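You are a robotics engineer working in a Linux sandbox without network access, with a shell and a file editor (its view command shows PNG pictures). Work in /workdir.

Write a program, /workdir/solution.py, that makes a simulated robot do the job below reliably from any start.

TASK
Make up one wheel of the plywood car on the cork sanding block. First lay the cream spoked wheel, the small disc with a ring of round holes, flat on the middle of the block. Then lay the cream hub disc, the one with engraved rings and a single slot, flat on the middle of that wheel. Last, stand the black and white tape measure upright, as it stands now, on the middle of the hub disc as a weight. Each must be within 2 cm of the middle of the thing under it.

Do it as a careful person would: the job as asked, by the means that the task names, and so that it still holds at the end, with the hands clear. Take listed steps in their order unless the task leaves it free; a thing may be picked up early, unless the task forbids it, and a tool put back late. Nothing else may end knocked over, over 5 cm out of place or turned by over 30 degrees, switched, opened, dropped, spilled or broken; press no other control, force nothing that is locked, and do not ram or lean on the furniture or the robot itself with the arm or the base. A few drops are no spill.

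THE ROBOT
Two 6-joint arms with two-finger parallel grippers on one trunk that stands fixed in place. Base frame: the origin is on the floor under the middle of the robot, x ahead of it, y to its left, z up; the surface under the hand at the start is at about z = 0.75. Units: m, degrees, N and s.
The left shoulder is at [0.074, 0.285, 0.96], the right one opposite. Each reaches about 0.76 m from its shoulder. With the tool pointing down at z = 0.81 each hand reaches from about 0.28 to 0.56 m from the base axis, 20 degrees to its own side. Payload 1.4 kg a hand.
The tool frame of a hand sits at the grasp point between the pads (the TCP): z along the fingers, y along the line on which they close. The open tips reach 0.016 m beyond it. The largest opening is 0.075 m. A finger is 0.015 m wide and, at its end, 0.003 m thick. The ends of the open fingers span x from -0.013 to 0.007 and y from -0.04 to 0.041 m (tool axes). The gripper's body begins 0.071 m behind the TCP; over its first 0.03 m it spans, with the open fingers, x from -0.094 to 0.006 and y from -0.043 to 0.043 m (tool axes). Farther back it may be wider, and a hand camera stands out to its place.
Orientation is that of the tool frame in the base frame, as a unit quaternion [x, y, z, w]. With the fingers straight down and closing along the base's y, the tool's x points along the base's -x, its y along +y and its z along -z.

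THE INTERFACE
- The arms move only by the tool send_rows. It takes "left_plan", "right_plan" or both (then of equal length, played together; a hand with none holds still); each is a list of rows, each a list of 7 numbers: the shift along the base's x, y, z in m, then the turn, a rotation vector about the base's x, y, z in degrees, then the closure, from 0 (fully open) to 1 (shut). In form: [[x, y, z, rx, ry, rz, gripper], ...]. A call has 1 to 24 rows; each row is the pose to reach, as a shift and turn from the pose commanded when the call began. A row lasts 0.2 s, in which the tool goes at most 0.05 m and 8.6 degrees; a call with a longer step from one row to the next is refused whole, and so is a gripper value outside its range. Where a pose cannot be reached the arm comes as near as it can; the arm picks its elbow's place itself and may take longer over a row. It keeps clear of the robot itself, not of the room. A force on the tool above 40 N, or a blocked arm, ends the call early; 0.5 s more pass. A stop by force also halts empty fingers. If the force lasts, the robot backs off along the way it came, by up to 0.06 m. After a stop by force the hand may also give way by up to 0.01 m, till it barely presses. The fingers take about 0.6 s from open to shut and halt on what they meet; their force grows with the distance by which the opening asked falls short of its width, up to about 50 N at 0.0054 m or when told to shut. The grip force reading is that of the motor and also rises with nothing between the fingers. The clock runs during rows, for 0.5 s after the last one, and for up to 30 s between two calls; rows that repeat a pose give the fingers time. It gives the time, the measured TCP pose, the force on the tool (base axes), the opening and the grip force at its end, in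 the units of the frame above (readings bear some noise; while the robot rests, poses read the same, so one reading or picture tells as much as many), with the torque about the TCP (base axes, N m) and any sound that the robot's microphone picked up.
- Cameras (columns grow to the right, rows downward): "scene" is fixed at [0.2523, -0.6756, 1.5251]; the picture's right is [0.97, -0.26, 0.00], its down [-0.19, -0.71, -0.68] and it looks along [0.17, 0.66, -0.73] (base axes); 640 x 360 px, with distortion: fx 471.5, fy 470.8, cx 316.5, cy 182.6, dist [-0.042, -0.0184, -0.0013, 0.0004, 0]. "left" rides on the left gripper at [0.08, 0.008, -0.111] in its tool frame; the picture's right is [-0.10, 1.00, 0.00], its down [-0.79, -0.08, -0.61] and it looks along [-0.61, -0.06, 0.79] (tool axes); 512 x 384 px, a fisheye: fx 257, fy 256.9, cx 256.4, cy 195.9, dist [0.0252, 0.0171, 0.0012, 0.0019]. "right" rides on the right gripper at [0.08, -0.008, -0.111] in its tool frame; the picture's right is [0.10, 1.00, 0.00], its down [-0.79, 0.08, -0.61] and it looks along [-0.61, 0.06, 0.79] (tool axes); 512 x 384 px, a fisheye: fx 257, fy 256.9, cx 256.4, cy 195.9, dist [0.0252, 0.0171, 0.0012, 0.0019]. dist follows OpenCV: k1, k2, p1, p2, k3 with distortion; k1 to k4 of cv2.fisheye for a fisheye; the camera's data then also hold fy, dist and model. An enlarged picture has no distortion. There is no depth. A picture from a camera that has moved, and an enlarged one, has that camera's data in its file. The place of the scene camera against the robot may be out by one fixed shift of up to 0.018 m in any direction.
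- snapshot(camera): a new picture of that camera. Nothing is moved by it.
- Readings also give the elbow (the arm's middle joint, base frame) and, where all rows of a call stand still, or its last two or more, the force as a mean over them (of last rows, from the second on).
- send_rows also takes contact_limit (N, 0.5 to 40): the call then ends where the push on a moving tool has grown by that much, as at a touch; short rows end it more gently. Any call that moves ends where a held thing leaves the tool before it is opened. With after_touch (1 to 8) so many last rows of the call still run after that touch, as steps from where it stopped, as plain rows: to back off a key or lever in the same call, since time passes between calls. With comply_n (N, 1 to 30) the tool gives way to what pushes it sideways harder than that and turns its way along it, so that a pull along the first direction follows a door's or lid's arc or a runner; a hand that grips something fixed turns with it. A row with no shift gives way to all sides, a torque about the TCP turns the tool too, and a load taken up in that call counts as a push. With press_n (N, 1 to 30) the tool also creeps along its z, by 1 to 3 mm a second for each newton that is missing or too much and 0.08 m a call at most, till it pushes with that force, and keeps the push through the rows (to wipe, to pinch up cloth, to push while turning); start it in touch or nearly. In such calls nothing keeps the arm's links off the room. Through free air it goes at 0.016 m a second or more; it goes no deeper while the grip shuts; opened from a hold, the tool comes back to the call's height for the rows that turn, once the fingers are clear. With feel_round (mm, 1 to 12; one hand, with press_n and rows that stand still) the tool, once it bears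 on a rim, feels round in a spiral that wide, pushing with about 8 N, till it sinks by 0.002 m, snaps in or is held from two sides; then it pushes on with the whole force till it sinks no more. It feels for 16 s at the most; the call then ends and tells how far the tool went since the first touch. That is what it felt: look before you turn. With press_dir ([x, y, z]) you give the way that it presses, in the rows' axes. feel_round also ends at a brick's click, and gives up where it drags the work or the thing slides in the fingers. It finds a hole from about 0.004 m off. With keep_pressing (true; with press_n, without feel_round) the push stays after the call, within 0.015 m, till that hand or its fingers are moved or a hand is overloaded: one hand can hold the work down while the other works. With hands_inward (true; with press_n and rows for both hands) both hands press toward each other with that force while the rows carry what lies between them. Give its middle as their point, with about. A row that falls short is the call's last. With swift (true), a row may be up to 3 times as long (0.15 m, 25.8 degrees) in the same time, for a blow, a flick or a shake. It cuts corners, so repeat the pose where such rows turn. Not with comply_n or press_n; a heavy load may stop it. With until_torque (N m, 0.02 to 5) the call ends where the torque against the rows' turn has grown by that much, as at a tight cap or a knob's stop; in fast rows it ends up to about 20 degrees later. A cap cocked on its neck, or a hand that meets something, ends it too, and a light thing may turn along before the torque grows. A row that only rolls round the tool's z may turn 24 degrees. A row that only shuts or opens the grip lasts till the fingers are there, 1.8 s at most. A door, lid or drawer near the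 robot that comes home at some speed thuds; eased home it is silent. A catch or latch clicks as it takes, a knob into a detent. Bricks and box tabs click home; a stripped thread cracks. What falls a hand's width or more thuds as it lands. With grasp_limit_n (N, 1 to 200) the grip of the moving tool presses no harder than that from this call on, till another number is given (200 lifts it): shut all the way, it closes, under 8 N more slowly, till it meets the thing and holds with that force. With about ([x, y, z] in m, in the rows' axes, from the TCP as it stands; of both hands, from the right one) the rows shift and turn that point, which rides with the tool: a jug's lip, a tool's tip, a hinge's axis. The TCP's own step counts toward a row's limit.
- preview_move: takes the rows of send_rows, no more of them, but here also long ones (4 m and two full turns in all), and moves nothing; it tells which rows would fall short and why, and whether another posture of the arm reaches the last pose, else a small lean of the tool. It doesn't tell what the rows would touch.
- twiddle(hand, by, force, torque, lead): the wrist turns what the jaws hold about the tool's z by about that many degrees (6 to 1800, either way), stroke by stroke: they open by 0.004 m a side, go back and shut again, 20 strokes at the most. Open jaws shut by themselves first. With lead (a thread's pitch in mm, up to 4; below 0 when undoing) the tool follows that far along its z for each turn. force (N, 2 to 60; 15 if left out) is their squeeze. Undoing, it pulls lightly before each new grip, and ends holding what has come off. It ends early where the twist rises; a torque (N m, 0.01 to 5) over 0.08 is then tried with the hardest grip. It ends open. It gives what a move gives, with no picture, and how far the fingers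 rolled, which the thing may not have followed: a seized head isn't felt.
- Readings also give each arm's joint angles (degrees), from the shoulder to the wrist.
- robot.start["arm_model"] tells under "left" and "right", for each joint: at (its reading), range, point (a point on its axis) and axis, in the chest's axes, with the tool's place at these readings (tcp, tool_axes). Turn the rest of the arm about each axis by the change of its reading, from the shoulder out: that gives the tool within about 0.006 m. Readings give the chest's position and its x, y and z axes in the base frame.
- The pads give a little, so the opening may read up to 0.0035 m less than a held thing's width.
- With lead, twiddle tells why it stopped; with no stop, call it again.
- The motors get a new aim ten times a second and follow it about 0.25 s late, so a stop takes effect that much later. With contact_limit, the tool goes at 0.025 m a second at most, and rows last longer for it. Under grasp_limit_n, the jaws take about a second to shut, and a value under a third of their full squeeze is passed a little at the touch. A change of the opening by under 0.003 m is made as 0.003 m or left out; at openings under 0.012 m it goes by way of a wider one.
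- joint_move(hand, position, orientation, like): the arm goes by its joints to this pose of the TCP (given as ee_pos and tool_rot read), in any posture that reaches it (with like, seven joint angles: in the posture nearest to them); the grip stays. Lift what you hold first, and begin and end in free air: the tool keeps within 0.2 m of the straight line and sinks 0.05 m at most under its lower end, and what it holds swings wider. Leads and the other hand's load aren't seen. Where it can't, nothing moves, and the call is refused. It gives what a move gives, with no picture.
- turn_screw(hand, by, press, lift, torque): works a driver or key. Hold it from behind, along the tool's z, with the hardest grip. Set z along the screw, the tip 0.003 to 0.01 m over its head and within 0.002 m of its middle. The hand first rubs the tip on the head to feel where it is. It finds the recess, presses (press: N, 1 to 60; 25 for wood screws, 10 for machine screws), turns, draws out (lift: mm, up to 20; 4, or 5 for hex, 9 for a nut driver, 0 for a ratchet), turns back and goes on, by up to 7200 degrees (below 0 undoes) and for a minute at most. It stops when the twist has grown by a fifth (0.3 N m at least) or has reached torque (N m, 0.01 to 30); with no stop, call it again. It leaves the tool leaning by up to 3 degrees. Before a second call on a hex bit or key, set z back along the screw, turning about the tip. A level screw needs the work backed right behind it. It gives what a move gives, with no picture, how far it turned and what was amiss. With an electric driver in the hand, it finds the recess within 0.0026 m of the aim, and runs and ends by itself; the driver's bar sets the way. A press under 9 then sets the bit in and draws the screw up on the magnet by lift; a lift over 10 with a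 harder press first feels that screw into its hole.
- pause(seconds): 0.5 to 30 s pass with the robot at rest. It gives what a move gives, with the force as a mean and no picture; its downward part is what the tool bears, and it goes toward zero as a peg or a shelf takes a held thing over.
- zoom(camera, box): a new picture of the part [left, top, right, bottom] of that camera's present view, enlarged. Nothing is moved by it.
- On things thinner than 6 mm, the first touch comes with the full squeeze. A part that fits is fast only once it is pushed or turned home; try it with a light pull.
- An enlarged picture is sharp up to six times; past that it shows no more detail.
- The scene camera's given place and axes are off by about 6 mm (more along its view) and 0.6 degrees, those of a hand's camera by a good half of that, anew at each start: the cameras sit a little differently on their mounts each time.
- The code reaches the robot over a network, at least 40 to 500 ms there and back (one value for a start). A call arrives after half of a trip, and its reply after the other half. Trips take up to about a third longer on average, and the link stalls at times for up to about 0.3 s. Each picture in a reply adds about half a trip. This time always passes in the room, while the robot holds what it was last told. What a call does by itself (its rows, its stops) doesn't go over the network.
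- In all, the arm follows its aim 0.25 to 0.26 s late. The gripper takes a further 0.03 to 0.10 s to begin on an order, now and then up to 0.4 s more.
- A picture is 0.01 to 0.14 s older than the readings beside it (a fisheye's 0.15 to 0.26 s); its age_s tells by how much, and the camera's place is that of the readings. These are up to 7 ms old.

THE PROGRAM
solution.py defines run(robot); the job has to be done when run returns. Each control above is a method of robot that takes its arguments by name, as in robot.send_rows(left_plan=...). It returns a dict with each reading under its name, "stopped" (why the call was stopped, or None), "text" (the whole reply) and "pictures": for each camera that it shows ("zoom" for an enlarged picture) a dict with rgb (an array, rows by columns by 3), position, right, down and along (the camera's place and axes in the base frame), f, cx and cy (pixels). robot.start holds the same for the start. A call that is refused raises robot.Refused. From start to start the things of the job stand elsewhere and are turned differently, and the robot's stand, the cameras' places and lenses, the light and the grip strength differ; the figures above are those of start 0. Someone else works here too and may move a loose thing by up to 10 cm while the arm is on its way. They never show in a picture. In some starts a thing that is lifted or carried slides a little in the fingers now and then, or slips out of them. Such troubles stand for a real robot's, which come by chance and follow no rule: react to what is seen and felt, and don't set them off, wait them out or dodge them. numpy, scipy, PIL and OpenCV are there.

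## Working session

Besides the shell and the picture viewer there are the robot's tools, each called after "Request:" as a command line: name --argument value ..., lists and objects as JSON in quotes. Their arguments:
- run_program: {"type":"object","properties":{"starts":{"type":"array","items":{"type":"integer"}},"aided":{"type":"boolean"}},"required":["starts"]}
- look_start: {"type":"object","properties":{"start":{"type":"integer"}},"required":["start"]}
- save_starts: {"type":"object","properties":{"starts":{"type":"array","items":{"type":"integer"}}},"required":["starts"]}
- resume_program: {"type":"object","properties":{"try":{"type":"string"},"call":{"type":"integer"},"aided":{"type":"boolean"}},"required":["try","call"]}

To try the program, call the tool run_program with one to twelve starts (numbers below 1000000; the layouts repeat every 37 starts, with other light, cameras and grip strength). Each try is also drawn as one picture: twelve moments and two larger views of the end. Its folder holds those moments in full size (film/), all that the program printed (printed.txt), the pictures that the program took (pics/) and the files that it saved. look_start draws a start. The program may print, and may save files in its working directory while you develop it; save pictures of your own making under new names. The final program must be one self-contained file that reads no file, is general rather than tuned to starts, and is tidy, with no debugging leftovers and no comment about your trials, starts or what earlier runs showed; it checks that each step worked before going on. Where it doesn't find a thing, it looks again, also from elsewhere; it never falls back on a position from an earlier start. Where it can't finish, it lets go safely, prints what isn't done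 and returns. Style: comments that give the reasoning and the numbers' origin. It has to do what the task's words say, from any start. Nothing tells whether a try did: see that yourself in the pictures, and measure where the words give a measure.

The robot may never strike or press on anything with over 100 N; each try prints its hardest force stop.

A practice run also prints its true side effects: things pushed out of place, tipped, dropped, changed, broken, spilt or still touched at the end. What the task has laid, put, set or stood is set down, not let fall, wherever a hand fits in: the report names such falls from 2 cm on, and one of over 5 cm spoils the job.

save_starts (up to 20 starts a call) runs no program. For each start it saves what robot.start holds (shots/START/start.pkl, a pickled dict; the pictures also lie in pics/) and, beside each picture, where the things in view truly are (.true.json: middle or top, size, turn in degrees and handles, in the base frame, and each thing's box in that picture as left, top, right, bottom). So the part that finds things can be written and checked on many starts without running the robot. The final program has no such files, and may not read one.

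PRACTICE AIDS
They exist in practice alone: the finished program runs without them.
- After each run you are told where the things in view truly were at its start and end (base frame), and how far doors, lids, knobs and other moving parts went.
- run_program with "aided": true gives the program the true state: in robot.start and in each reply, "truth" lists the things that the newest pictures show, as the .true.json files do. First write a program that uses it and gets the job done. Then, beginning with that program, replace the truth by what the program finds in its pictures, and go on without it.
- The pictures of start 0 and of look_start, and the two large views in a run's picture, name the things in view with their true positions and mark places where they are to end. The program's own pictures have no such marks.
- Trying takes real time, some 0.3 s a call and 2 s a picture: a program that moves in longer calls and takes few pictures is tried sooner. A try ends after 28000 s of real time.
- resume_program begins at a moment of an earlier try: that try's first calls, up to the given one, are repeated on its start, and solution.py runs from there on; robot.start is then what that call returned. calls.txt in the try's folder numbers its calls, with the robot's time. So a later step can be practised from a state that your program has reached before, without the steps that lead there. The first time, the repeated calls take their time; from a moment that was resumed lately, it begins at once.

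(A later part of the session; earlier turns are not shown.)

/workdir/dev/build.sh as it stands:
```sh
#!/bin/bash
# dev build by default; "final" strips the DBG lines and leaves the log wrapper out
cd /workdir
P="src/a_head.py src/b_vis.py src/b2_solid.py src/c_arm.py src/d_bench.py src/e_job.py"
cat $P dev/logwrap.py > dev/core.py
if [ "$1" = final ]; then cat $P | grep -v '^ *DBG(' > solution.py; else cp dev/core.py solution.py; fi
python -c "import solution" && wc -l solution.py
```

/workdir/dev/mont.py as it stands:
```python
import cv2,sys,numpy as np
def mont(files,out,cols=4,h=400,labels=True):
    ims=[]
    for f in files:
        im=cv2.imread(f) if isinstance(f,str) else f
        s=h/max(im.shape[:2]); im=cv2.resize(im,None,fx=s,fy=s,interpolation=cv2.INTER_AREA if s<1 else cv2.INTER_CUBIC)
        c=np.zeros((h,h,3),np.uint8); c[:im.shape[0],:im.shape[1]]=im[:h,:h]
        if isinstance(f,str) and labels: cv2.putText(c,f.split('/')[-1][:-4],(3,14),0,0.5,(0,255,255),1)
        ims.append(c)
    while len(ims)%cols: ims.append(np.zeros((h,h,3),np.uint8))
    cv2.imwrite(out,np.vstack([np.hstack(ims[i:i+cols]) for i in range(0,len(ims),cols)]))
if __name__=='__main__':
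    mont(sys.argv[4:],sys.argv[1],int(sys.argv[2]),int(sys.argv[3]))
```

View /workdir/runs/019_start156/film.png

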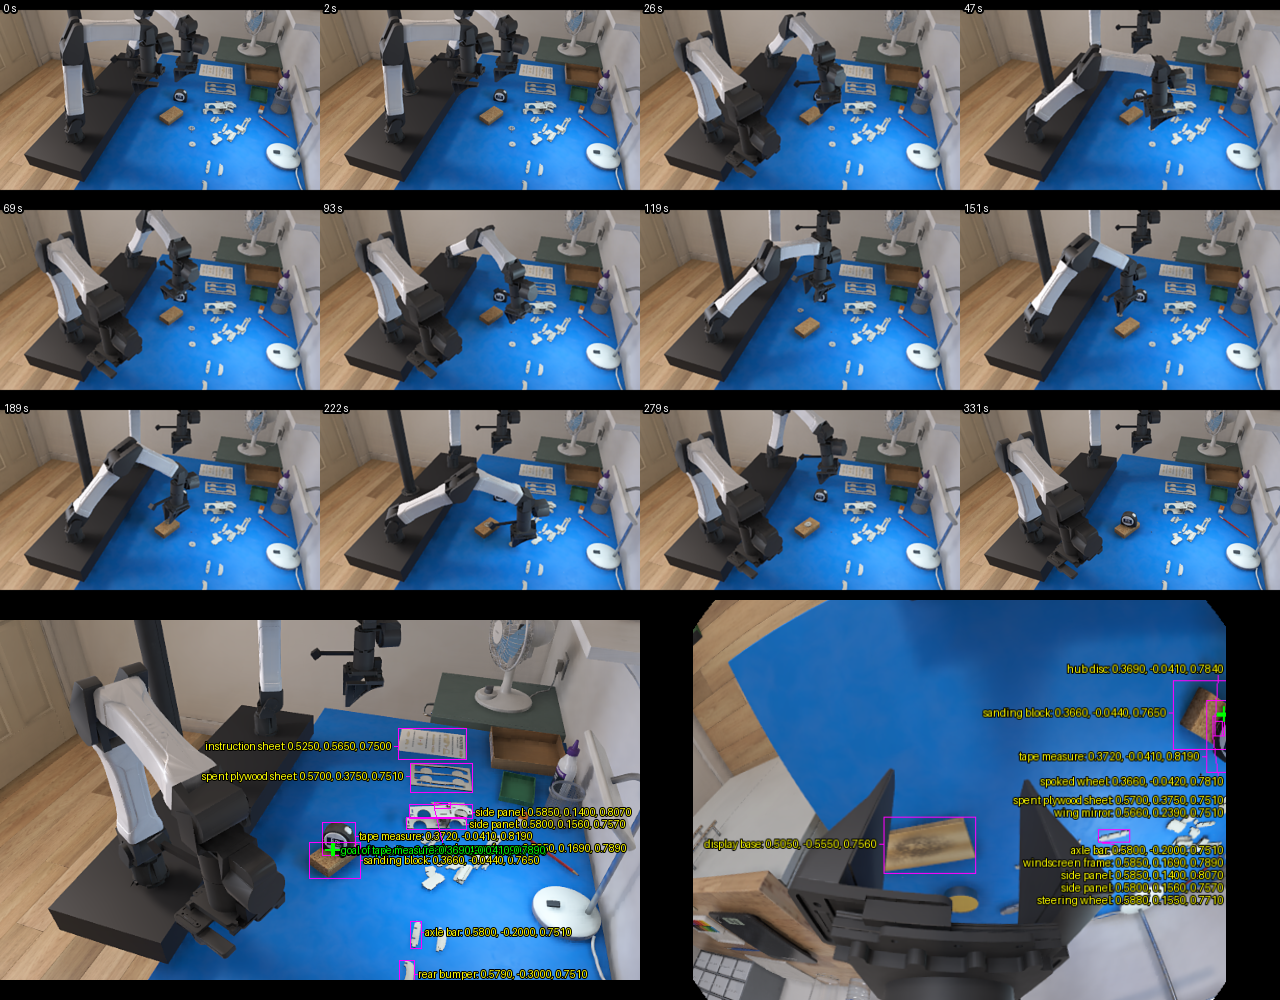

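```bash
cd /workdir && cat dev/logwrap.py; cat dev/inject.py; python - <<'E'
import pickle, numpy as np
np.set_printoptions(precision=1, suppress=True, linewidth=200)
log=pickle.load(open('runs/019_start156/log.pkl','rb'))
for i in range(76,126):
    n,k,r=log[i]
    t=[(x['name'],np.array(x['centre'])*1000,x.get('turn_deg',x.get('turn'))) for x in r.get('truth',[]) if x['name'] in('sanding block','spoked wheel')]
    print(i,n,r.get('time_s'),t)
E
ls runs/019_start156/film
```

```text
# ==== DEV ONLY
import pickle as _pickle, traceback as _tb, contextlib as _cl
_L = None
def DBG(*a):
    print(f"[{len(_L.log) - 1 if _L else ''}]", *a)
class _Log:
    def __init__(s, robot):
        s._r = robot; s.start = robot.start; s.Refused = robot.Refused; s.log = [("start", {}, robot.start)]
    def __getattr__(s, n):
        f = getattr(s._r, n)
        def g(**k):
            r = f(**k); s.log.append((n, k, r)); return r
        return g
_run = run
def run(robot):
    global _L
    np.set_printoptions(precision=1, suppress=True, linewidth=200, legacy="1.25")
    _L = L = _Log(robot)
    with open("out.txt", "w") as o, _cl.redirect_stdout(o):
        try:
            _run(L)
        except Exception:
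            print("CRASH", _tb.format_exc())
        finally:
            _pickle.dump(L.log, open("log.pkl", "wb"))
    print("\n".join(l[:150] for l in open("out.txt").read().splitlines() if not l.startswith("[") and " is in its place" not in l)[-500:])

# ==== DEV ONLY: faults, keyed by layout
_FAULTS = FAULTS_HERE
_run2 = run
def run(robot):
    w = [t for t in robot.start["truth"] if t["name"] == "sanding block"][0]["centre"]
    fault = min(_FAULTS, key=lambda f: apart(f[0], w))[1]
    print("FAULT", fault)
    kind, name, vec = fault
    vec = np.array(vec, float); fired = []
    def once(cond):
        if cond and not fired:
            fired.append(1); DBG("FAULT fires", fault); return True
    o = {k: getattr(Job, k) for k in ("set_down", "review", "take", "deliver", "carry")}
    def set_down(s, arm, goal, put):
        if once(kind == "off" and arm.held.name == name):
            goal = goal + vec
        if once(kind == "drop" and arm.held.name == name):
            p = put_pose(arm.held, goal + vec * [1, 1, 0], put)
            arm.glide(p._replace(point=at_height(p.point, arm.pose().point[2] + vec[2])), speed=0.07)
            arm.jaws(0.046); arm.jaws(0)
        o["set_down"](s, arm, goal, put)
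    def review(s, arm, within, hoped):
        o["review"](s, arm, within, hoped)
        if once(kind == "demote" and STACK[s.stacked] == name):
            s.stacked -= int(vec[0])
    def take(s, arm, n, grip):
        if once(kind == "moved" and n == name):
            s.things[n] = shifted(s.things[n], vec); grip = shifted(grip, vec)
        o["take"](s, arm, n, grip)
    def deliver(s, arm, grip, again):
        if once(kind == "block" and arm.held.name == name):
            for n in STACK[:s.stacked + 1]: s.things[n] = shifted(s.things[n], vec)
        o["deliver"](s, arm, grip, again)
    for f in (set_down, review, take, deliver): setattr(Job, f.__name__, f)
    try: _run2(robot)
    finally:
        for k, f in o.items(): setattr(Job, k, f)
76 zoom None [('spoked wheel', array([474.,  -2., 751.]), None), ('sanding block', array([362.,  44., 765.]), None)]
77 send_rows 91.0 [('spoked wheel', array([474.,  -3., 751.]), None), ('sanding block', array([362.,  44., 765.]), None)]
78 send_rows 93.2 [('spoked wheel', array([472.,  -2., 795.]), None), ('sanding block', array([362.,  44., 765.]), None)]
79 zoom None [('spoked wheel', array([472.,  -2., 795.]), None), ('sanding block', array([362.,  44., 765.]), None)]
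80 send_rows 96.1 [('spoked wheel', array([383.,  93., 796.]), None), ('sanding block', array([362.,  44., 765.]), None)]
81 pause 97.2 [('spoked wheel', array([383.,  93., 796.]), None), ('sanding block', array([362.,  44., 765.]), None)]
82 snapshot None [('spoked wheel', array([383.,  93., 796.]), None), ('sanding block', array([362.,  44., 765.]), None)]
83 send_rows 99.7 [('spoked wheel', array([318.,  50., 795.]), None), ('sanding block', array([362.,  44., 765.]), None)]
84 send_rows 101.1 []
85 send_rows 104.8 []
86 send_rows 106.2 []
87 send_rows 108.6 []
88 send_rows 112.6 []
89 send_rows 117.0 []
90 pause 118.1 []
91 snapshot None []
92 zoom None []
93 zoom None []
94 zoom None []
95 send_rows 121.3 []
96 pause 122.3 []
97 snapshot None []
98 zoom None []
99 zoom None []
100 zoom None []
101 zoom None []
102 zoom None []
103 send_rows 125.7 []
104 pause 126.8 []
105 snapshot None []
106 zoom None []
107 send_rows 128.7 []
108 send_rows 131.0 []
109 pause 132.0 []
110 snapshot None []
111 zoom None []
112 send_rows 134.2 []
113 send_rows 135.1 []
114 send_rows 136.1 []
115 send_rows 137.1 []
116 send_rows 138.0 []
117 send_rows 139.0 []
118 send_rows 140.0 []
119 send_rows 141.5 []
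120 send_rows 142.7 []
121 pause 143.8 []
122 zoom None []
123 send_rows 146.1 [('spoked wheel', array([294.,  81., 752.]), None), ('sanding block', array([365., -44., 765.]), None)]
124 send_rows 148.1 [('spoked wheel', array([294.,  81., 793.]), None), ('sanding block', array([365., -44., 765.]), None)]
125 zoom None [('spoked wheel', array([294.,  81., 793.]), None), ('sanding block', array([365., -44., 765.]), None)]
00_0s.png
01_2s.png
02_26s.png
03_47s.png
04_69s.png
05_93s.png
06_119s.png
07_151s.png
08_189s.png
09_222s.png
10_279s.png
11_331s.png
```

```bash
cd /workdir && python - <<'E'
import pickle, numpy as np
log=pickle.load(open('runs/019_start156/log.pkl','rb'))
for i in (83,84,85,91,105,122,123):
    n,k,r=log[i]
    print(i,n,'truth' in r,[x['name'] for x in r.get('truth',[])][:30], r['text'][:600].replace('\n',' | '))
    print()
E
cat runs/019_start156/printed.txt | tail -20
```

```text
83 send_rows True ['spoked wheel', 'sanding block', 'hub disc', 'tape measure', 'wood chip', 'dashboard', 'console rib', 'side panel', 'side panel', 'seat side', 'steering wheel', 'wing mirror', 'windscreen frame', 'floor plate', 'bulkhead', 'axle bar'] time_s: 99.7 | left_ee_pos: [0.3245, 0.0565, 0.8093] | left_tool_rot: [0.291, 0.951, -0.024, 0.098] | left_ft_force: [3.0, -1.4, -0.8] | left_ft_torque: [-0.01, 0.04, -0.05] | left_gripper_width: 0.03 | left_grip_force: 6.0 | left_joint angles: [42.7, 28.1, 0.0, 109.1, 31.5, 92.4, 8.5] | left_elbow: [0.1661, 0.2019, 1.1931] | right_ee_pos: [0.2758, -0.4155, 0.9501] | right_tool_rot: [0.203, 0.979, 0.017, -0.007] | right_ft_force: [-1.0, 1.7, 0.5] | right_ft_torque: [-0.03, -0.01, -0.06] | right_gripper_width: 0.075 | right_grip_force: 0.1 | right_joint angles: [-28.3, 5.2, 0.0, 106.2, 69.8, 88.4, -4.9] | right_elbow: [0.099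,

84 send_rows True [] time_s: 101.1 | left_ee_pos: [0.3241, 0.0568, 0.809] | left_tool_rot: [0.291, 0.951, -0.024, 0.098] | left_ft_force: [3.4, -2.1, -1.6] | left_mean force: [3.28, -2.44, -0.81] | left_ft_torque: [0.02, 0.04, -0.04] | left_gripper_width: 0.046 | left_grip_force: 0.0 | left_joint angles: [42.7, 28.1, 0.0, 109.2, 31.5, 92.4, 8.5] | left_elbow: [0.1661, 0.2019, 1.1931] | right_ee_pos: [0.2758, -0.4155, 0.9501] | right_tool_rot: [0.203, 0.979, 0.017, -0.007] | right_ft_force: [-1.5, 1.2, 0.6] | right_mean force: [-1.47, 1.2, -0.46] | right_ft_torque: [-0.02, -0.03, -0.04] | right_gripper_width: 0.075 | right_grip_force: 0.1 | right_j

85 send_rows True [] time_s: 104.8 | left_ee_pos: [0.324, 0.0566, 0.8091] | left_tool_rot: [0.29, 0.952, -0.024, 0.097] | left_ft_force: [1.9, -0.8, -1.0] | left_mean force: [1.55, -0.95, -0.86] | left_ft_torque: [0.0, 0.05, -0.04] | left_gripper_width: 0.0 | left_grip_force: 0.0 | left_joint angles: [42.8, 28.1, 0.0, 109.2, 31.5, 92.4, 8.7] | left_elbow: [0.1661, 0.2019, 1.1931] | right_ee_pos: [0.2758, -0.4155, 0.9501] | right_tool_rot: [0.203, 0.979, 0.017, -0.006] | right_ft_force: [-1.8, 2.3, -0.4] | right_mean force: [-1.37, 1.13, -0.63] | right_ft_torque: [0.01, -0.04, -0.06] | right_gripper_width: 0.075 | right_grip_force: 0.1 | right_join

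91 snapshot True [] taken

105 snapshot True [] taken

122 zoom True [] 5.03 times; it has an f, cx and cy of its own

123 send_rows True ['spoked wheel', 'sanding block', 'hub disc', 'tape measure', 'wood chip', 'dashboard', 'console rib', 'side panel', 'side panel', 'steering wheel', 'windscreen frame', 'wing mirror', 'seat side', 'wing mirror', 'bulkhead', 'floor plate'] time_s: 146.1 | left_ee_pos: [0.2693, 0.4048, 0.948] | left_tool_rot: [-0.144, 0.989, -0.013, -0.029] | left_ft_force: [-2.0, -2.3, -1.8] | left_mean force: [-1.44, -1.27, -0.62] | left_ft_torque: [0.03, -0.01, 0.06] | left_gripper_width: 0.075 | left_grip_force: 0.0 | left_joint angles: [-25.3, 5.1, 0.0, 107.3, 71.2, 89.5, -8.7] | left_elbow: [0.0989, 0.3189, 1.2231] | right_ee_pos: [0.2929, 0.0807, 0.7679] | right_tool_rot: [-0.486, 0.874, 0.01, -0.014] | right_ft_force: [-0.9, -2.5, 3.5] | right_mean force: [-0.96, -2.26, 2.87] | right_ft_torque: [0.11, 0.01, 0.06] | right_gripper_width: 0.0302 | right_grip_force: 5.5 | rig

FAULT ('drop', 'spoked wheel', [-0.045, 0.0, 0.0])
Trouble: the spoked wheel has slipped out of the fingers
Trouble: the right arm stopped in row 7 (right hand): the held thing left the tool; the commanded pose is now the measured one
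Trouble: the left arm stopped in row 8 (left hand): the held thing left the tool; the commanded pose is now the measured one
```

```bash
cd /workdir && bash dev/build.sh && cut -c1-200 runs/019_start154/out.txt | sed -n '/FAULT fires/,$p' | head -90
```

```text
1400 solution.py
[161] FAULT fires ('drop', 'tape measure', [0.03, 0.0, 0.0])
Trouble: the tape measure has slipped out of the fingers
[167] STEP tape measure arm costs [10.2  3.3] t 205.9
[172] solid right sanding block [421.9 -69.6 765. ] 56 0.78
[173] disc right spoked wheel raw [359.3 -35.9 752.9] 0.32 cal [359.3 -35.8 752.9] 0.3 True
[174] disc right hub disc raw [405.6 -45.5 782. ] 0.31 cal [405.6 -45.3 782.1] 0.29 True
[174]  review 1 [-62.6  33.8 -13.6] tilt 0.3 cream 247
[174] STEP spoked wheel arm costs [32.8 29. ] t 216.7
[177] solid right sanding block [422.3 -72.7 765. ] 56 0.81
[180] solid right sanding block [424.  -72.2 765. ] 56 0.8
[180] solid right tape measure [ 537.2 -108.1  783.8] -32 0.6
[184] solid right sanding block [421.1 -70.8 765. ] 56 0.87
[184] solid right tape measure [ 536.1 -109.4  783.8] 151 0.82
[187] solid right sanding block [423.3 -73.9 765. ] 56 0.86
[187] solid right tape measure [ 538.2 -109.7  783.8] 149 0.59
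[187]  grip right 3.9 [ 538.2 -109.7  791.8] -30.883152961836373 15
[191] solid right tape measure [ 537.6 -110.6  783.8] 149 0.95
[192]   clasp [ 536.  -109.6  783.8] 149.6 0.94
[201]   clasp [ 535.7 -108.5  783.8] 149.9 0.94
[202]   width 0.0316
[202]  put [300.4  59.7 790.5] -30 1.8
[202]   routes [64.9 32.7 42.2 33.7  4.1  6.5]
[204]   share 0.9
[204]   held tape measure moved [0.  0.  1.8] at [ 533.3 -110.6  845.7] tilt 0.7 0.0316 False
[206]   share 0.92
[206]   held tape measure moved [ 0.   0.  -0.9] at [254.6 -17.3 846.7] tilt 0.3 0.0316 False
[208]   share 0.92
[208]   held tape measure moved [0.  0.  0.6] at [298.4  59.3 844.5] tilt 0.4 0.0316 False
[214]   release miss [-1.6 -2.   1.9] F [-2.0, -5.0, 1.7]
[217] STEP spoked wheel arm costs [2.7 7.6] t 278.6
[222] solid left sanding block [413.1 -75.6 765. ] 55 0.73
[223] disc left hub disc raw [396.9 -51.4 784.1] 0.36 cal [396.8 -51.2 783.7] 0.26 True
[224] disc left spoked wheel raw [350.9 -40.1 754.4] 0.35 cal [350.8 -40.  754. ] 0.31 True
[224]  review 0 [0. 0. 0.] tilt 0.0 cream 0
[229] solid right sanding block [421.3 -69.4 765. ] 56 0.78
[229] solid right tape measure [293.   64.3 783.8] -31 0.6
[230] disc right hub disc raw [405.  -45.2 782.7] 0.36 cal [405.1 -45.2 782.8] 0.33 True
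[233] solid right sanding block [421.9 -70.5 765. ] 56 0.8
[233] solid right tape measure [293.7  63.8 783.8] -31 0.61
[234] disc right hub disc raw [406.  -46.2 782.4] 0.33 cal [406.  -46.2 782.5] 0.31 True
[234]  grip right 2.2 [407.  -46.5 795.5] -20 0
[238] solid right sanding block [424.8 -70.5 765. ] 57 0.75
[239] disc right hub disc raw [408.1 -46.7 782.6] 0.37 cal [407.8 -46.7 782.6] 0.29 True
[247]   touch miss along, across, up [ 0.7 -1.2 -1.1] tool [ 1.7  1.2 13.5] roll 0.26 F [-1.9, -0.8, 4.0]
[248]   width 0.0296
[248]  put [421.  89. 766.] -45 1.5
[248]   routes [ 1.  27.6  2.1 35.1  3.9 45. ]
[250]   held hub disc moved [-0.2 -0.  -0. ] at [404.4 -47.  794.6] tilt 0.6 0.0296 False
[252]   held hub disc moved [ 0.3  0.2 -0. ] at [381.2  50.6 769.3] tilt 0.5 0.0296 False
[255]   release miss [0.5 1.5 3.8] F [-1.4, -0.7, 1.4]
[257] STEP spoked wheel arm costs [2.  8.2] t 338.9
[263] solid left sanding block [413.7 -69.  765. ] 54 0.82
[264] disc left spoked wheel raw [350.5 -39.9 753.5] 0.26 cal [350.4 -39.7 753.4] 0.23 True
[268]  review 0 [0. 0. 0.] tilt 0.0 cream 0
[271] solid left sanding block [413.3 -70.4 765. ] 54 0.83
[273] disc left spoked wheel raw [349.1 -41.2 754.5] 0.24 cal [349.  -40.7 754.2] 0.12 True
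[273]  grip left 3.4 [346.6 -39.3 768.3] -30 25
[277] solid left sanding block [414.9 -70.  765. ] 55 0.78
[278] disc left spoked wheel raw [349.3 -39.3 754.3] 0.17 cal [350.1 -40.  753.5] 0.11 True
[283]   touch miss along, across, up [ 0.  -0.6 -0.2] tool [ 3.9  0.6 15.1] roll -0.11 F [-1.5, 1.6, 5.6]
[284]   width 0.0303
[284]  put [414.8 -70.  797. ] -30 1.7
[284]   routes [1.  2.  2.1 3.1 3.9 4.9]
[286]   held spoked wheel moved [ 1.8 -0.6 -0.2] at [349.8 -40.3 794.5] tilt 0.3 0.0303 False
[289] solid left sanding block [413.4 -70.7 765. ] 56 0.82
[290]   held spoked wheel moved [-0.1  0.  -0.2] at [ 386.9 -117.8  797.9] tilt 0.3 0.0303 False
[293]   release miss [-0.  -1.1  2.9] F [2.0, -2.7, 0.8]
[298] solid left sanding block [415.2 -67.9 765. ] -124 0.72
[299] disc left spoked wheel raw [414.5 -72.3 782.9] 0.2 cal [414.5 -72.2 782.9] 0.17 True
[303]  review 1 [-0.7 -4.3 16.4] tilt 0.2 cream 0
[303] STEP hub disc arm costs [ 2.4 10.1] t 391.3
[306] solid left tape measure [285.1  53.5 783.8] 152 0.55
[307] disc left hub disc raw [407.   87.1 752.5] 0.28 cal [407.   87.1 752.5] 0.26 True
[307]  grip left 2.0 [406.1  87.8 766.6] -40 15
[312] disc left hub disc raw [406.   85.  751.8] 0.15 cal [405.8  85.2 752.1] 0.11 True
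[317]   touch miss along, across, up [-0.   0.7 -0.4] tool [ 2.7 -0.7 14.9] roll -0.08 F [-1.5, 1.9, 6.4]
[318]   width 0.0296
[318]  put [415.1 -67.8 800. ] -40 1.0
[318]   routes [1.6 2.  2.7 3.1 3.9 4.9]
[320]   held hub disc moved [ 0.7 -0.2 -0.1] at [406.4  86.7 797.5] tilt 0.5 0.0296 False
[323] solid left sanding block [414.6 -65.  765. ] 52 0.66
[324] disc left spoked wheel raw [411.6 -72.1 781.8] 0.06 cal [411.7 -72.2 782. ] 0.06 True
[325]   held hub disc moved [-0.4 -0.  -0.2] at [449.8 -24.6 801.7] tilt 0.2 0.0296 False
[328]   release miss [ 0.1 -1.   2.6] F [-0.4, -0.3, 1.9]
[333] solid left sanding block [415.8 -66.9 765. ] 55 0.73
[334] disc on disc [414.1 -72.3 785.8] 0.32 [414.  -72.2 786. ]
[338]  review 2 [-1.7 -5.3 19.5] tilt 0.0 cream 0
[338] STEP tape measure arm costs [6.2 5.1] t 431.1
[343] solid right sanding block [422.4 -64.8 765. ] 56 0.77
[343] solid right tape measure [291.7  66.1 783.8] 148 0.59
```

Request:
run_program --starts '[156]' --aided true

```text
start 156: the program ran to its end; ended at 297 s after 258 calls; force stops 0; side effects: none; picture: runs/020_start156/film.png
truly, at the start (base frame, m): spoked wheel middle [0.474, -0.002, 0.751], turned 38.0 degrees; sanding block middle [0.362, 0.044, 0.765], turned -117.0 degrees; hub disc middle [0.496, -0.1, 0.751], turned 47.0 degrees; tape measure middle [0.372, 0.196, 0.783], turned 0.0 degrees; side panel middle [0.585, 0.14, 0.807], turned 18.0 degrees; windscreen frame middle [0.585, 0.169, 0.789], turned 108.0 degrees; side panel middle [0.58, 0.156, 0.757], turned 18.0 degrees; dashboard middle [0.566, 0.091, 0.751], turned -109.0 degrees; steering wheel middle [0.588, 0.155, 0.771], turned 108.0 degrees; wing mirror middle [0.566, 0.239, 0.751],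 turned 40.0 degrees; bulkhead middle [0.608, 0.148, 0.78], turned 108.0 degrees; console rib middle [0.59, 0.09, 0.751], turned -99.0 degrees; belly plate middle [0.622, 0.223, 0.751], turned -78.0 degrees; bonnet middle [0.628, 0.218, 0.76], turned -89.0 degrees; boot lid middle [0.629, 0.229, 0.757], turned -74.0 degrees; wing mirror middle [0.605, 0.01, 0.751], turned -116.0 degrees
truly, at the end (base frame, m): spoked wheel middle [0.367, 0.046, 0.781], turned 44.0 degrees; sanding block middle [0.363, 0.045, 0.765], turned -117.0 degrees; hub disc middle [0.363, 0.047, 0.784], turned 40.0 degrees; tape measure middle [0.364, 0.049, 0.819], turned 1.0 degrees; display base middle [0.505, -0.555, 0.756], turned -90.0 degrees; instruction sheet middle [0.525, 0.565, 0.75], its own corners [[0.415, 0.631, 0.75], [0.425, 0.484, 0.751], [0.635, 0.499, 0.75], [0.625, 0.646, 0.75]], 100% lying open; spent plywood sheet middle [0.57, 0.375, 0.751], turned 7.0 degrees; rear bumper middle [0.579, -0.3, 0.751], turned -90.0 degrees; wing mirror middle [0.566, 0.239, 0.751], turned 40.0 degrees; axle bar middle [0.58, -0.2, 0.751], turned -90.0 degrees; windscreen frame middle [0.585, 0.169, 0.789], turned 108.0 degrees; side panel middle [0.585, 0.14, 0.807], turned 18.0 degrees; side panel middle [0.58, 0.156, 0.757], turned 18.0 degrees; belly plate middle [0.622, 0.223, 0.751], turned -78.0 degrees; steering wheel middle [0.588, 0.155, 0.771], turned 108.0 degrees; boot lid middle [0.629, 0.229, 0.757], turned -74.0 degrees
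Trouble: the left arm stopped in row 8 (left hand): the held thing left the tool; the commanded pose is now the measured one
Trouble: the right arm stopped in row 13 (right hand): the held thing left the tool; the commanded pose is now the measured one
```

View /workdir/runs/019_start154/film.png

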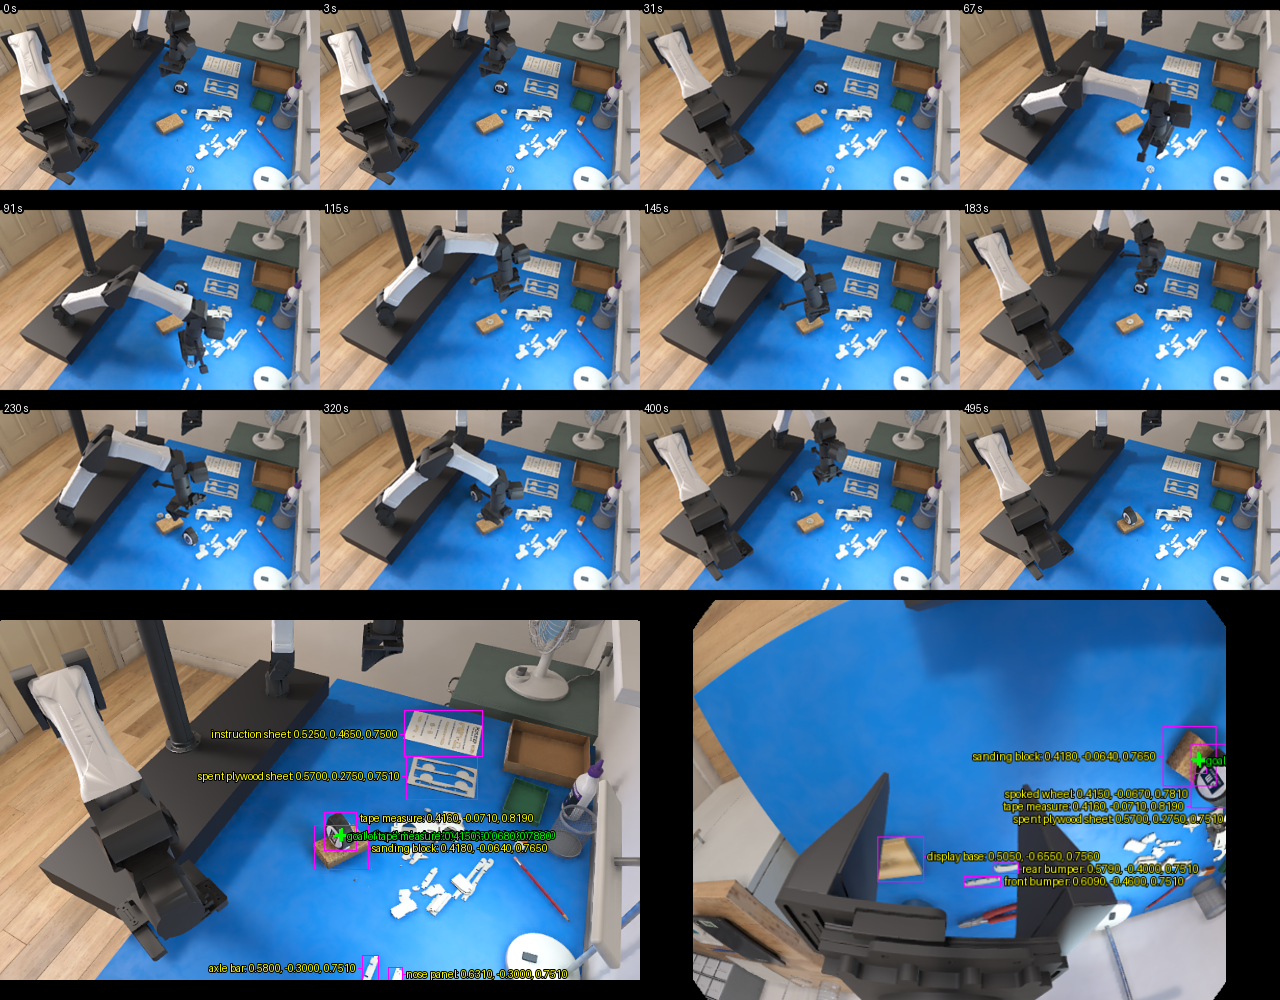

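```bash
cd /workdir && python - <<'E'
import pickle, numpy as np, glob, os
np.set_printoptions(precision=1, suppress=True, linewidth=200)
for d in sorted(glob.glob('runs/0*/')):
    if not os.path.exists(d+'log.pkl') or int(d[5:8])<10: continue
    log=pickle.load(open(d+'log.pkl','rb'))
    last={};out=[]
    for i,(n,k,r) in enumerate(log):
        for x in r.get('truth',[]):
            if x['name'] in ('sanding block','tape measure','hub disc','spoked wheel'):
                c=np.array(x['centre'])
                if x['name']=='sanding block' and x['name'] in last and np.linalg.norm(c-last[x['name']][1])>0.015:
                    out.append(f"{last[x['name']][0]}-{i} block {(c-last[x['name']][1])*1000}")
                last[x['name']]=(i,c)
    if out: print(d,out)
log=pickle.load(open('runs/019_start156/log.pkl','rb'))
print([x for x in log[83][2]['truth'] if x['name']=='sanding block'])
print([x for x in log[123][2]['truth'] if x['name']=='sanding block'])
E
ls runs/019_start156/pics | head -30; ls runs/019_start156/pics | wc -l
```

```text
runs/013_start20/ ['50-51 block [-46.  55.   0.]']
runs/014_start28/ ['71-72 block [-11.  15.   0.]']
runs/019_start156/ ['83-123 block [  3. -88.   0.]']
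runs/019_start159/ ['55-56 block [26. 59.  0.]']
[{'name': 'sanding block', 'centre': [0.362, 0.044, 0.765], 'size': [0.11, 0.062, 0.03], 'yaw': -117.0, 'tilt': 0, 'foot_top_z': [0.75, 0.78]}]
[{'name': 'sanding block', 'centre': [0.365, -0.044, 0.765], 'size': [0.11, 0.062, 0.03], 'yaw': -117.0, 'tilt': 0, 'foot_top_z': [0.75, 0.78]}]
000_left.json
000_left.png
000_right.json
000_right.png
000_scene.json
000_scene.png
001_scene.json
001_scene.png
002_scene.json
002_scene.png
003_zoom.json
003_zoom.png
004_zoom.json
004_zoom.png
005_scene.json
005_scene.png
006_zoom.json
006_zoom.png
007_scene.json
007_scene.png
011_zoom.json
011_zoom.png
013_zoom.json
013_zoom.png
016_zoom.json
016_zoom.png
018_zoom.json
018_zoom.png
023_left.json
023_left.png
236
```

```bash
cd /workdir && python - <<'E'
import pickle, numpy as np, glob, os
for d in sorted(glob.glob('runs/0*/')):
    if not os.path.exists(d+'log.pkl') or int(d[5:8])<12: continue
    log=pickle.load(open(d+'log.pkl','rb'))
    b=[i for i,(n,k,r) in enumerate(log) if 'truth' in r and not r['truth']]
    if b:
        sp=np.split(b,np.where(np.diff(b)>1)[0]+1)
        print(d,[(int(s[0]),int(s[-1])) for s in sp], [i for i,(n,k,r) in enumerate(log) if r.get('stopped')])
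E
cat dev/pic.py; ls runs/019_start156/pics | grep png | sed -n 45,62p
```

```text
runs/019_start156/ [(84, 122), (126, 153), (166, 201)] [126, 238]
# montage of logged pictures: pic.py out cols size run:idx,idx ...
import sys,pickle,cv2,numpy as np; sys.path.insert(0,'dev')
from mont import mont
ims=[]
for a in sys.argv[4:]:
    run,idx=a.split(':'); L=pickle.load(open(f'runs/{run}/log.pkl','rb'))
    ids=[]
    for t in idx.split(','):
        ids+=list(range(int(t.split('-')[0]),int(t.split('-')[1])+1)) if '-' in t else [int(t)]
    for i in ids:
        if i>=len(L): continue
        for k,p in (L[i][2].get('pictures') or {}).items():
            im=p['rgb'][...,::-1].copy(); cv2.putText(im,f'{run} {i} {k}',(3,18),0,0.6,(0,255,255),2); ims.append(im)
mont(ims,sys.argv[1],int(sys.argv[2]),int(sys.argv[3]))
113_zoom.png
116_right.png
117_zoom.png
118_zoom.png
119_zoom.png
120_zoom.png
121_zoom.png
125_right.png
126_zoom.png
130_right.png
131_zoom.png
144_zoom.png
147_zoom.png
154_right.png
155_zoom.png
156_zoom.png
160_right.png
161_zoom.png
```

```bash
cd /workdir && python dev/pic.py tmp/m.png 3 512 019_start154:180,184,187,191,192,201 && python - <<'E'
import pickle, numpy as np
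log=pickle.load(open('runs/019_start154/log.pkl','rb'))
for i in (0,160,163,164,165,187,201,214,len(log)-1):
    print(i,[x for x in log[i][2]['truth'] if x['name']=='tape measure'])
E
cat src/b2_solid.py
```

```text
0 [{'name': 'tape measure', 'centre': [0.382, 0.16, 0.783], 'size': [0.072, 0.032, 0.067], 'yaw': 0.0, 'tilt': 1, 'foot_top_z': [0.75, 0.817]}]
160 [{'name': 'tape measure', 'centre': [0.407, 0.031, 0.831], 'size': [0.072, 0.032, 0.067], 'yaw': 0.0, 'tilt': 1, 'foot_top_z': [0.797, 0.865]}]
163 [{'name': 'tape measure', 'centre': [0.569, -0.131, 0.785], 'size': [0.072, 0.032, 0.067], 'yaw': 150.0, 'tilt': 174, 'foot_top_z': [0.748, 0.822]}]
164 [{'name': 'tape measure', 'centre': [0.529, -0.108, 0.784], 'size': [0.072, 0.032, 0.067], 'yaw': 147.0, 'tilt': 103, 'foot_top_z': [0.741, 0.827]}]
165 [{'name': 'tape measure', 'centre': [0.529, -0.108, 0.784], 'size': [0.072, 0.032, 0.067], 'yaw': 147.0, 'tilt': 103, 'foot_top_z': [0.741, 0.827]}]
187 [{'name': 'tape measure', 'centre': [0.529, -0.108, 0.784], 'size': [0.072, 0.032, 0.067], 'yaw': 147.0, 'tilt': 103, 'foot_top_z': [0.741, 0.827]}]
201 [{'name': 'tape measure', 'centre': [0.529, -0.108, 0.784], 'size': [0.072, 0.032, 0.067], 'yaw': 147.0, 'tilt': 103, 'foot_top_z': [0.741, 0.827]}]
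214 [{'name': 'tape measure', 'centre': [0.29, 0.056, 0.784], 'size': [0.072, 0.032, 0.067], 'yaw': 148.0, 'tilt': 103, 'foot_top_z': [0.741, 0.827]}]
386 [{'name': 'tape measure', 'centre': [0.416, -0.071, 0.819], 'size': [0.072, 0.032, 0.067], 'yaw': 146.0, 'tilt': 103, 'foot_top_z': [0.776, 0.862]}]


# -- the block and the tape measure


def likeness(rgb, name):
    """1 for the thing's colour, -1 for the mat and the other thing, 0 for what tells nothing."""
    blue = blueness(rgb)
    mat = ramp(blue, 0.2, 0.36)
    if name == BLOCK:
        return ramp(blue, -0.06, -0.16) - mat
    cork = ramp(blue, -0.13, -0.2)  # warm light tints the black case nearly that much
    light = np.median(rgb[..., 2][mat > 0.5]) if mat.max() > 0.5 else 255
    green = ramp(rgb[..., 1] / (rgb[..., ::2].max(-1) + 10), 1.0, 1.15)  # a tray of its size is green
    dark = ramp(rgb[..., 0] / light, 0.64, 0.5) * (1 - mat) * (1 - cork) * (1 - green)
    # The case's label is blue and its clip mirrors the mat: small blue patches tell nothing.
    patches, _ = ndimage.label(mat > 0)
    return dark - mat * (np.bincount(patches.ravel())[patches] > 1200) - cork


class Silhouette:
    """Fits the outline of the block or the tape measure, both convex, to a picture."""

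    def __init__(self, view, name, centre, reach, level=True):
        self.name, self.reach = name, reach
        self.shape = corners(Thing(name, np.zeros(3), np.eye(3)))
        self.plan = Plan(view, centre, reach + 0.08, level)
        self.like = likeness(self.plan.rgb, name) * self.plan.known
        self.sums = np.cumsum(self.like, axis=1, dtype=float) - self.like / 2

    def hull(self, point, rot):
        pixels = np.clip(self.plan.pixels(point + self.shape @ rot.T), 0, len(self.like) - 1)
        return pixels[cv2.convexHull(pixels.astype(np.float32), returnPoints=False)[:, 0]]

    def cover(self, point, rot):
        """The sum of the likeness inside the outline, taken along it (Green's theorem)."""
        hull = self.hull(point, rot)
        edges = np.roll(hull, -1, axis=0) - hull
        along = hull[:, None] + edges[:, None] * np.linspace(0.02, 0.98, 25)[:, None]
        return sample(self.sums, along).mean(1) @ edges[:, 1]

    def fit(self, point, rot, shifts, turns, doubt=0.01):
        """The best pose, moving along and about the given axes; `doubt` ties it to the guess."""
        shifts, turns = np.array(shifts) * 0.001, np.reshape(turns, (-1, 3)) * np.radians(1.5)

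        def pose(x):
            return (point + x[:len(shifts)] @ shifts,
                    Rotation.from_rotvec(x[len(shifts):] @ turns).as_matrix() @ rot)

        size = len(shifts) + len(turns)
        simplex = np.vstack([np.zeros(size), 4 * np.eye(size)])
        best = minimize(lambda x: doubt * x @ x - self.cover(*pose(x)), simplex[0], method="Nelder-Mead",
                        options=dict(initial_simplex=simplex, xatol=0.1, fatol=0.5))
        return Thing(self.name, *pose(best.x))

    def share(self, thing, shown=0.55):
        """The thing's colour inside the outline less that in a band round it. The band rules
        out larger things of that colour, such as the display base or the robot."""
        outside = np.ones(self.like.shape, np.uint8)
        cv2.fillConvexPoly(outside, np.int32(self.hull(thing.point, thing.rot)), 0)
        distance = cv2.distanceTransform(outside, cv2.DIST_L2, 3)
        inside, band, known = outside == 0, (distance > 3) & (distance < 9), self.plan.known > 0
        if inside.sum() < 1000 or min(known[inside].mean(), known[band].mean()) < shown:
            return -1.0
        return self.like[inside & known].mean() - 2 * np.maximum(self.like[band & known], 0).mean()

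    def search(self, stance):
        """Fits to the likeliest blobs, each with its share; `stance` is how the thing rests."""
        colour = np.maximum(self.like, 0)
        blobs = cv2.GaussianBlur(colour, (0, 0), 14) - cv2.blur(colour, (131, 131))
        turns = Rotation.from_rotvec(np.outer([0, 45, 90, 135], UP), degrees=True).as_matrix() @ stance
        fits = [max((self.fit(point, rot, np.eye(3)[:2], [UP]) for rot in turns),
                    key=lambda fit: self.cover(fit.point, fit.rot))
                for point, _ in self.plan.peaks(blobs, 0.15, self.reach, 10)]
        return [(self.share(fit), fit) for fit in fits]
```

View /workdir/tmp/m.png

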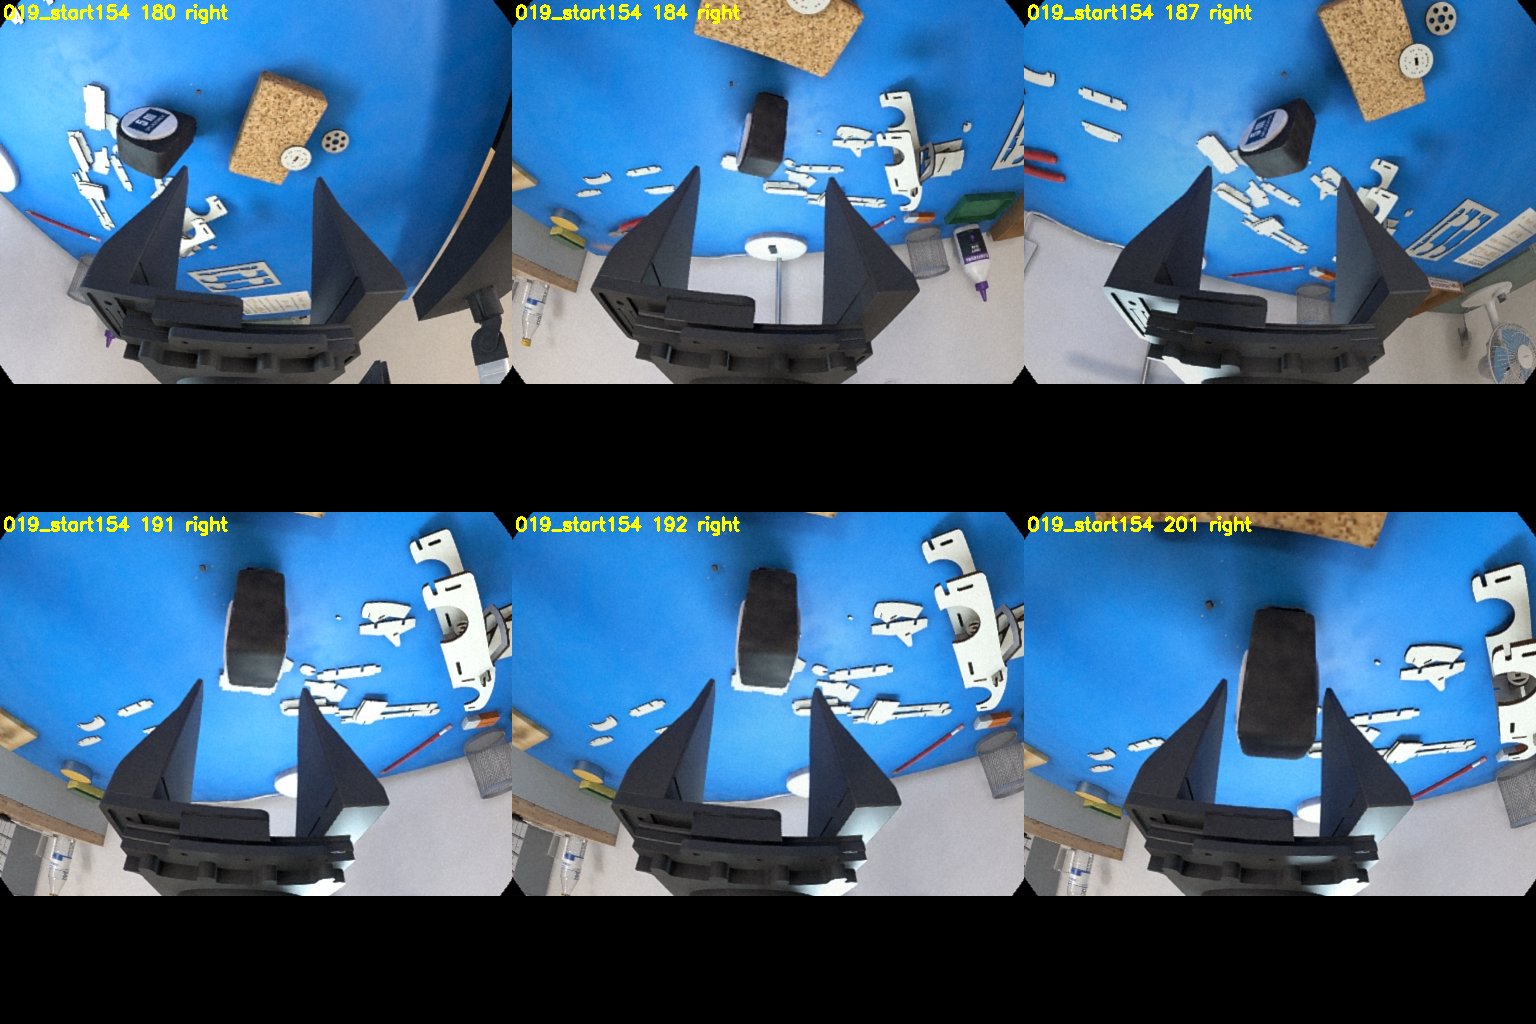

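```bash
cd /workdir && python - <<'E'
import pickle, numpy as np, glob, os
np.set_printoptions(precision=0, suppress=True, linewidth=200)
N=0
for d in sorted(glob.glob('runs/0*/')):
    if not os.path.exists(d+'log.pkl') or int(d[5:8])<11: continue
    N+=1
    log=pickle.load(open(d+'log.pkl','rb'))
    txt=open(d+'out.txt').read()
    for i,(n,k,r) in enumerate(log):
        if r.get('stopped') and 'left the tool' in r['stopped']:
            side='left' if 'left hand' in r['stopped'] else 'right'
            j=max(a for a in range(i) if 'grasp_limit_n' in log[a][1])
            d0=np.array(r[side+'_ee_pos'])-log[j][2][side+'_ee_pos']
            name='tape' if log[j][1]['grasp_limit_n']>100 else 'disc'
            after=[(x['tilt'],x['yaw']) for x in log[min(i+3,len(log)-1)][2].get('truth',[]) if x['name']=='tape measure'] if name=='tape' else ''
            print(d[5:-1],name,'calls after grasp',i-j,'dt',round(r['time_s']-log[j][2]['time_s'],1),'shift',d0*1000,r['stopped'][:18],len(k[side+'_plan']),after)
    for l in txt.splitlines():
        if 'held tape measure moved' in l:
            z=float(l.split('moved [')[1].split(']')[0].split()[2])
            if abs(z)>6: print('   slide',d[5:-1],l[:100])
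print(N)
E
```

```text
013_start19 disc calls after grasp 3 dt 6.1 shift [-132.  -18.   65.] stopped in row 9 ( 12 
014_start21 disc calls after grasp 8 dt 12.5 shift [-97. -90.  50.] stopped in row 9 ( 9 
014_start21 disc calls after grasp 3 dt 6.4 shift [-160.   40.  -15.] stopped in row 12  13 
014_start31 tape calls after grasp 3 dt 4.5 shift [ 2. -4. 97.] stopped in row 5 ( 13 [(1, 10.0)]
   slide 014_start31 [152]   held tape measure moved [  0.    0.  -39.4] at [443.8 184.5 792.8] tilt 1.1 0.0316 False
   slide 016_start100 [136]   held tape measure moved [  0.    0.  -31.4] at [428.6 103.9 804.2] tilt 0.6 0.0316 False
016_start109 disc calls after grasp 8 dt 9.4 shift [ -93. -104.   50.] stopped in row 4 ( 8 
017_start144 disc calls after grasp 1 dt 2.8 shift [ 0.  0. 47.] stopped in row 7 ( 8 
018_start152 disc calls after grasp 1 dt 3.0 shift [-1. -0. 45.] stopped in row 6 ( 7 
018_start159 disc calls after grasp 1 dt 2.4 shift [-2. -1. 47.] stopped in row 7 ( 7 
019_start150 disc calls after grasp 9 dt 10.6 shift [-79. -16.  40.] stopped in row 3 ( 3 
   slide 019_start153 [158]   held tape measure moved [ 0.   0.  -6.9] at [370.9 -53.3 822.4] tilt 1.2 0.0322 False
019_start156 disc calls after grasp 3 dt 4.6 shift [ 15. -78.  42.] stopped in row 7 ( 10 
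019_start156 tape calls after grasp 1 dt 2.5 shift [ 0.  1. 54.] stopped in row 8 ( 8 [(1, -1.0)]
020_start156 disc calls after grasp 3 dt 4.8 shift [-69.  75.  46.] stopped in row 8 ( 11 
020_start156 disc calls after grasp 3 dt 5.7 shift [-171.  136.   49.] stopped in row 13  16 
66
```

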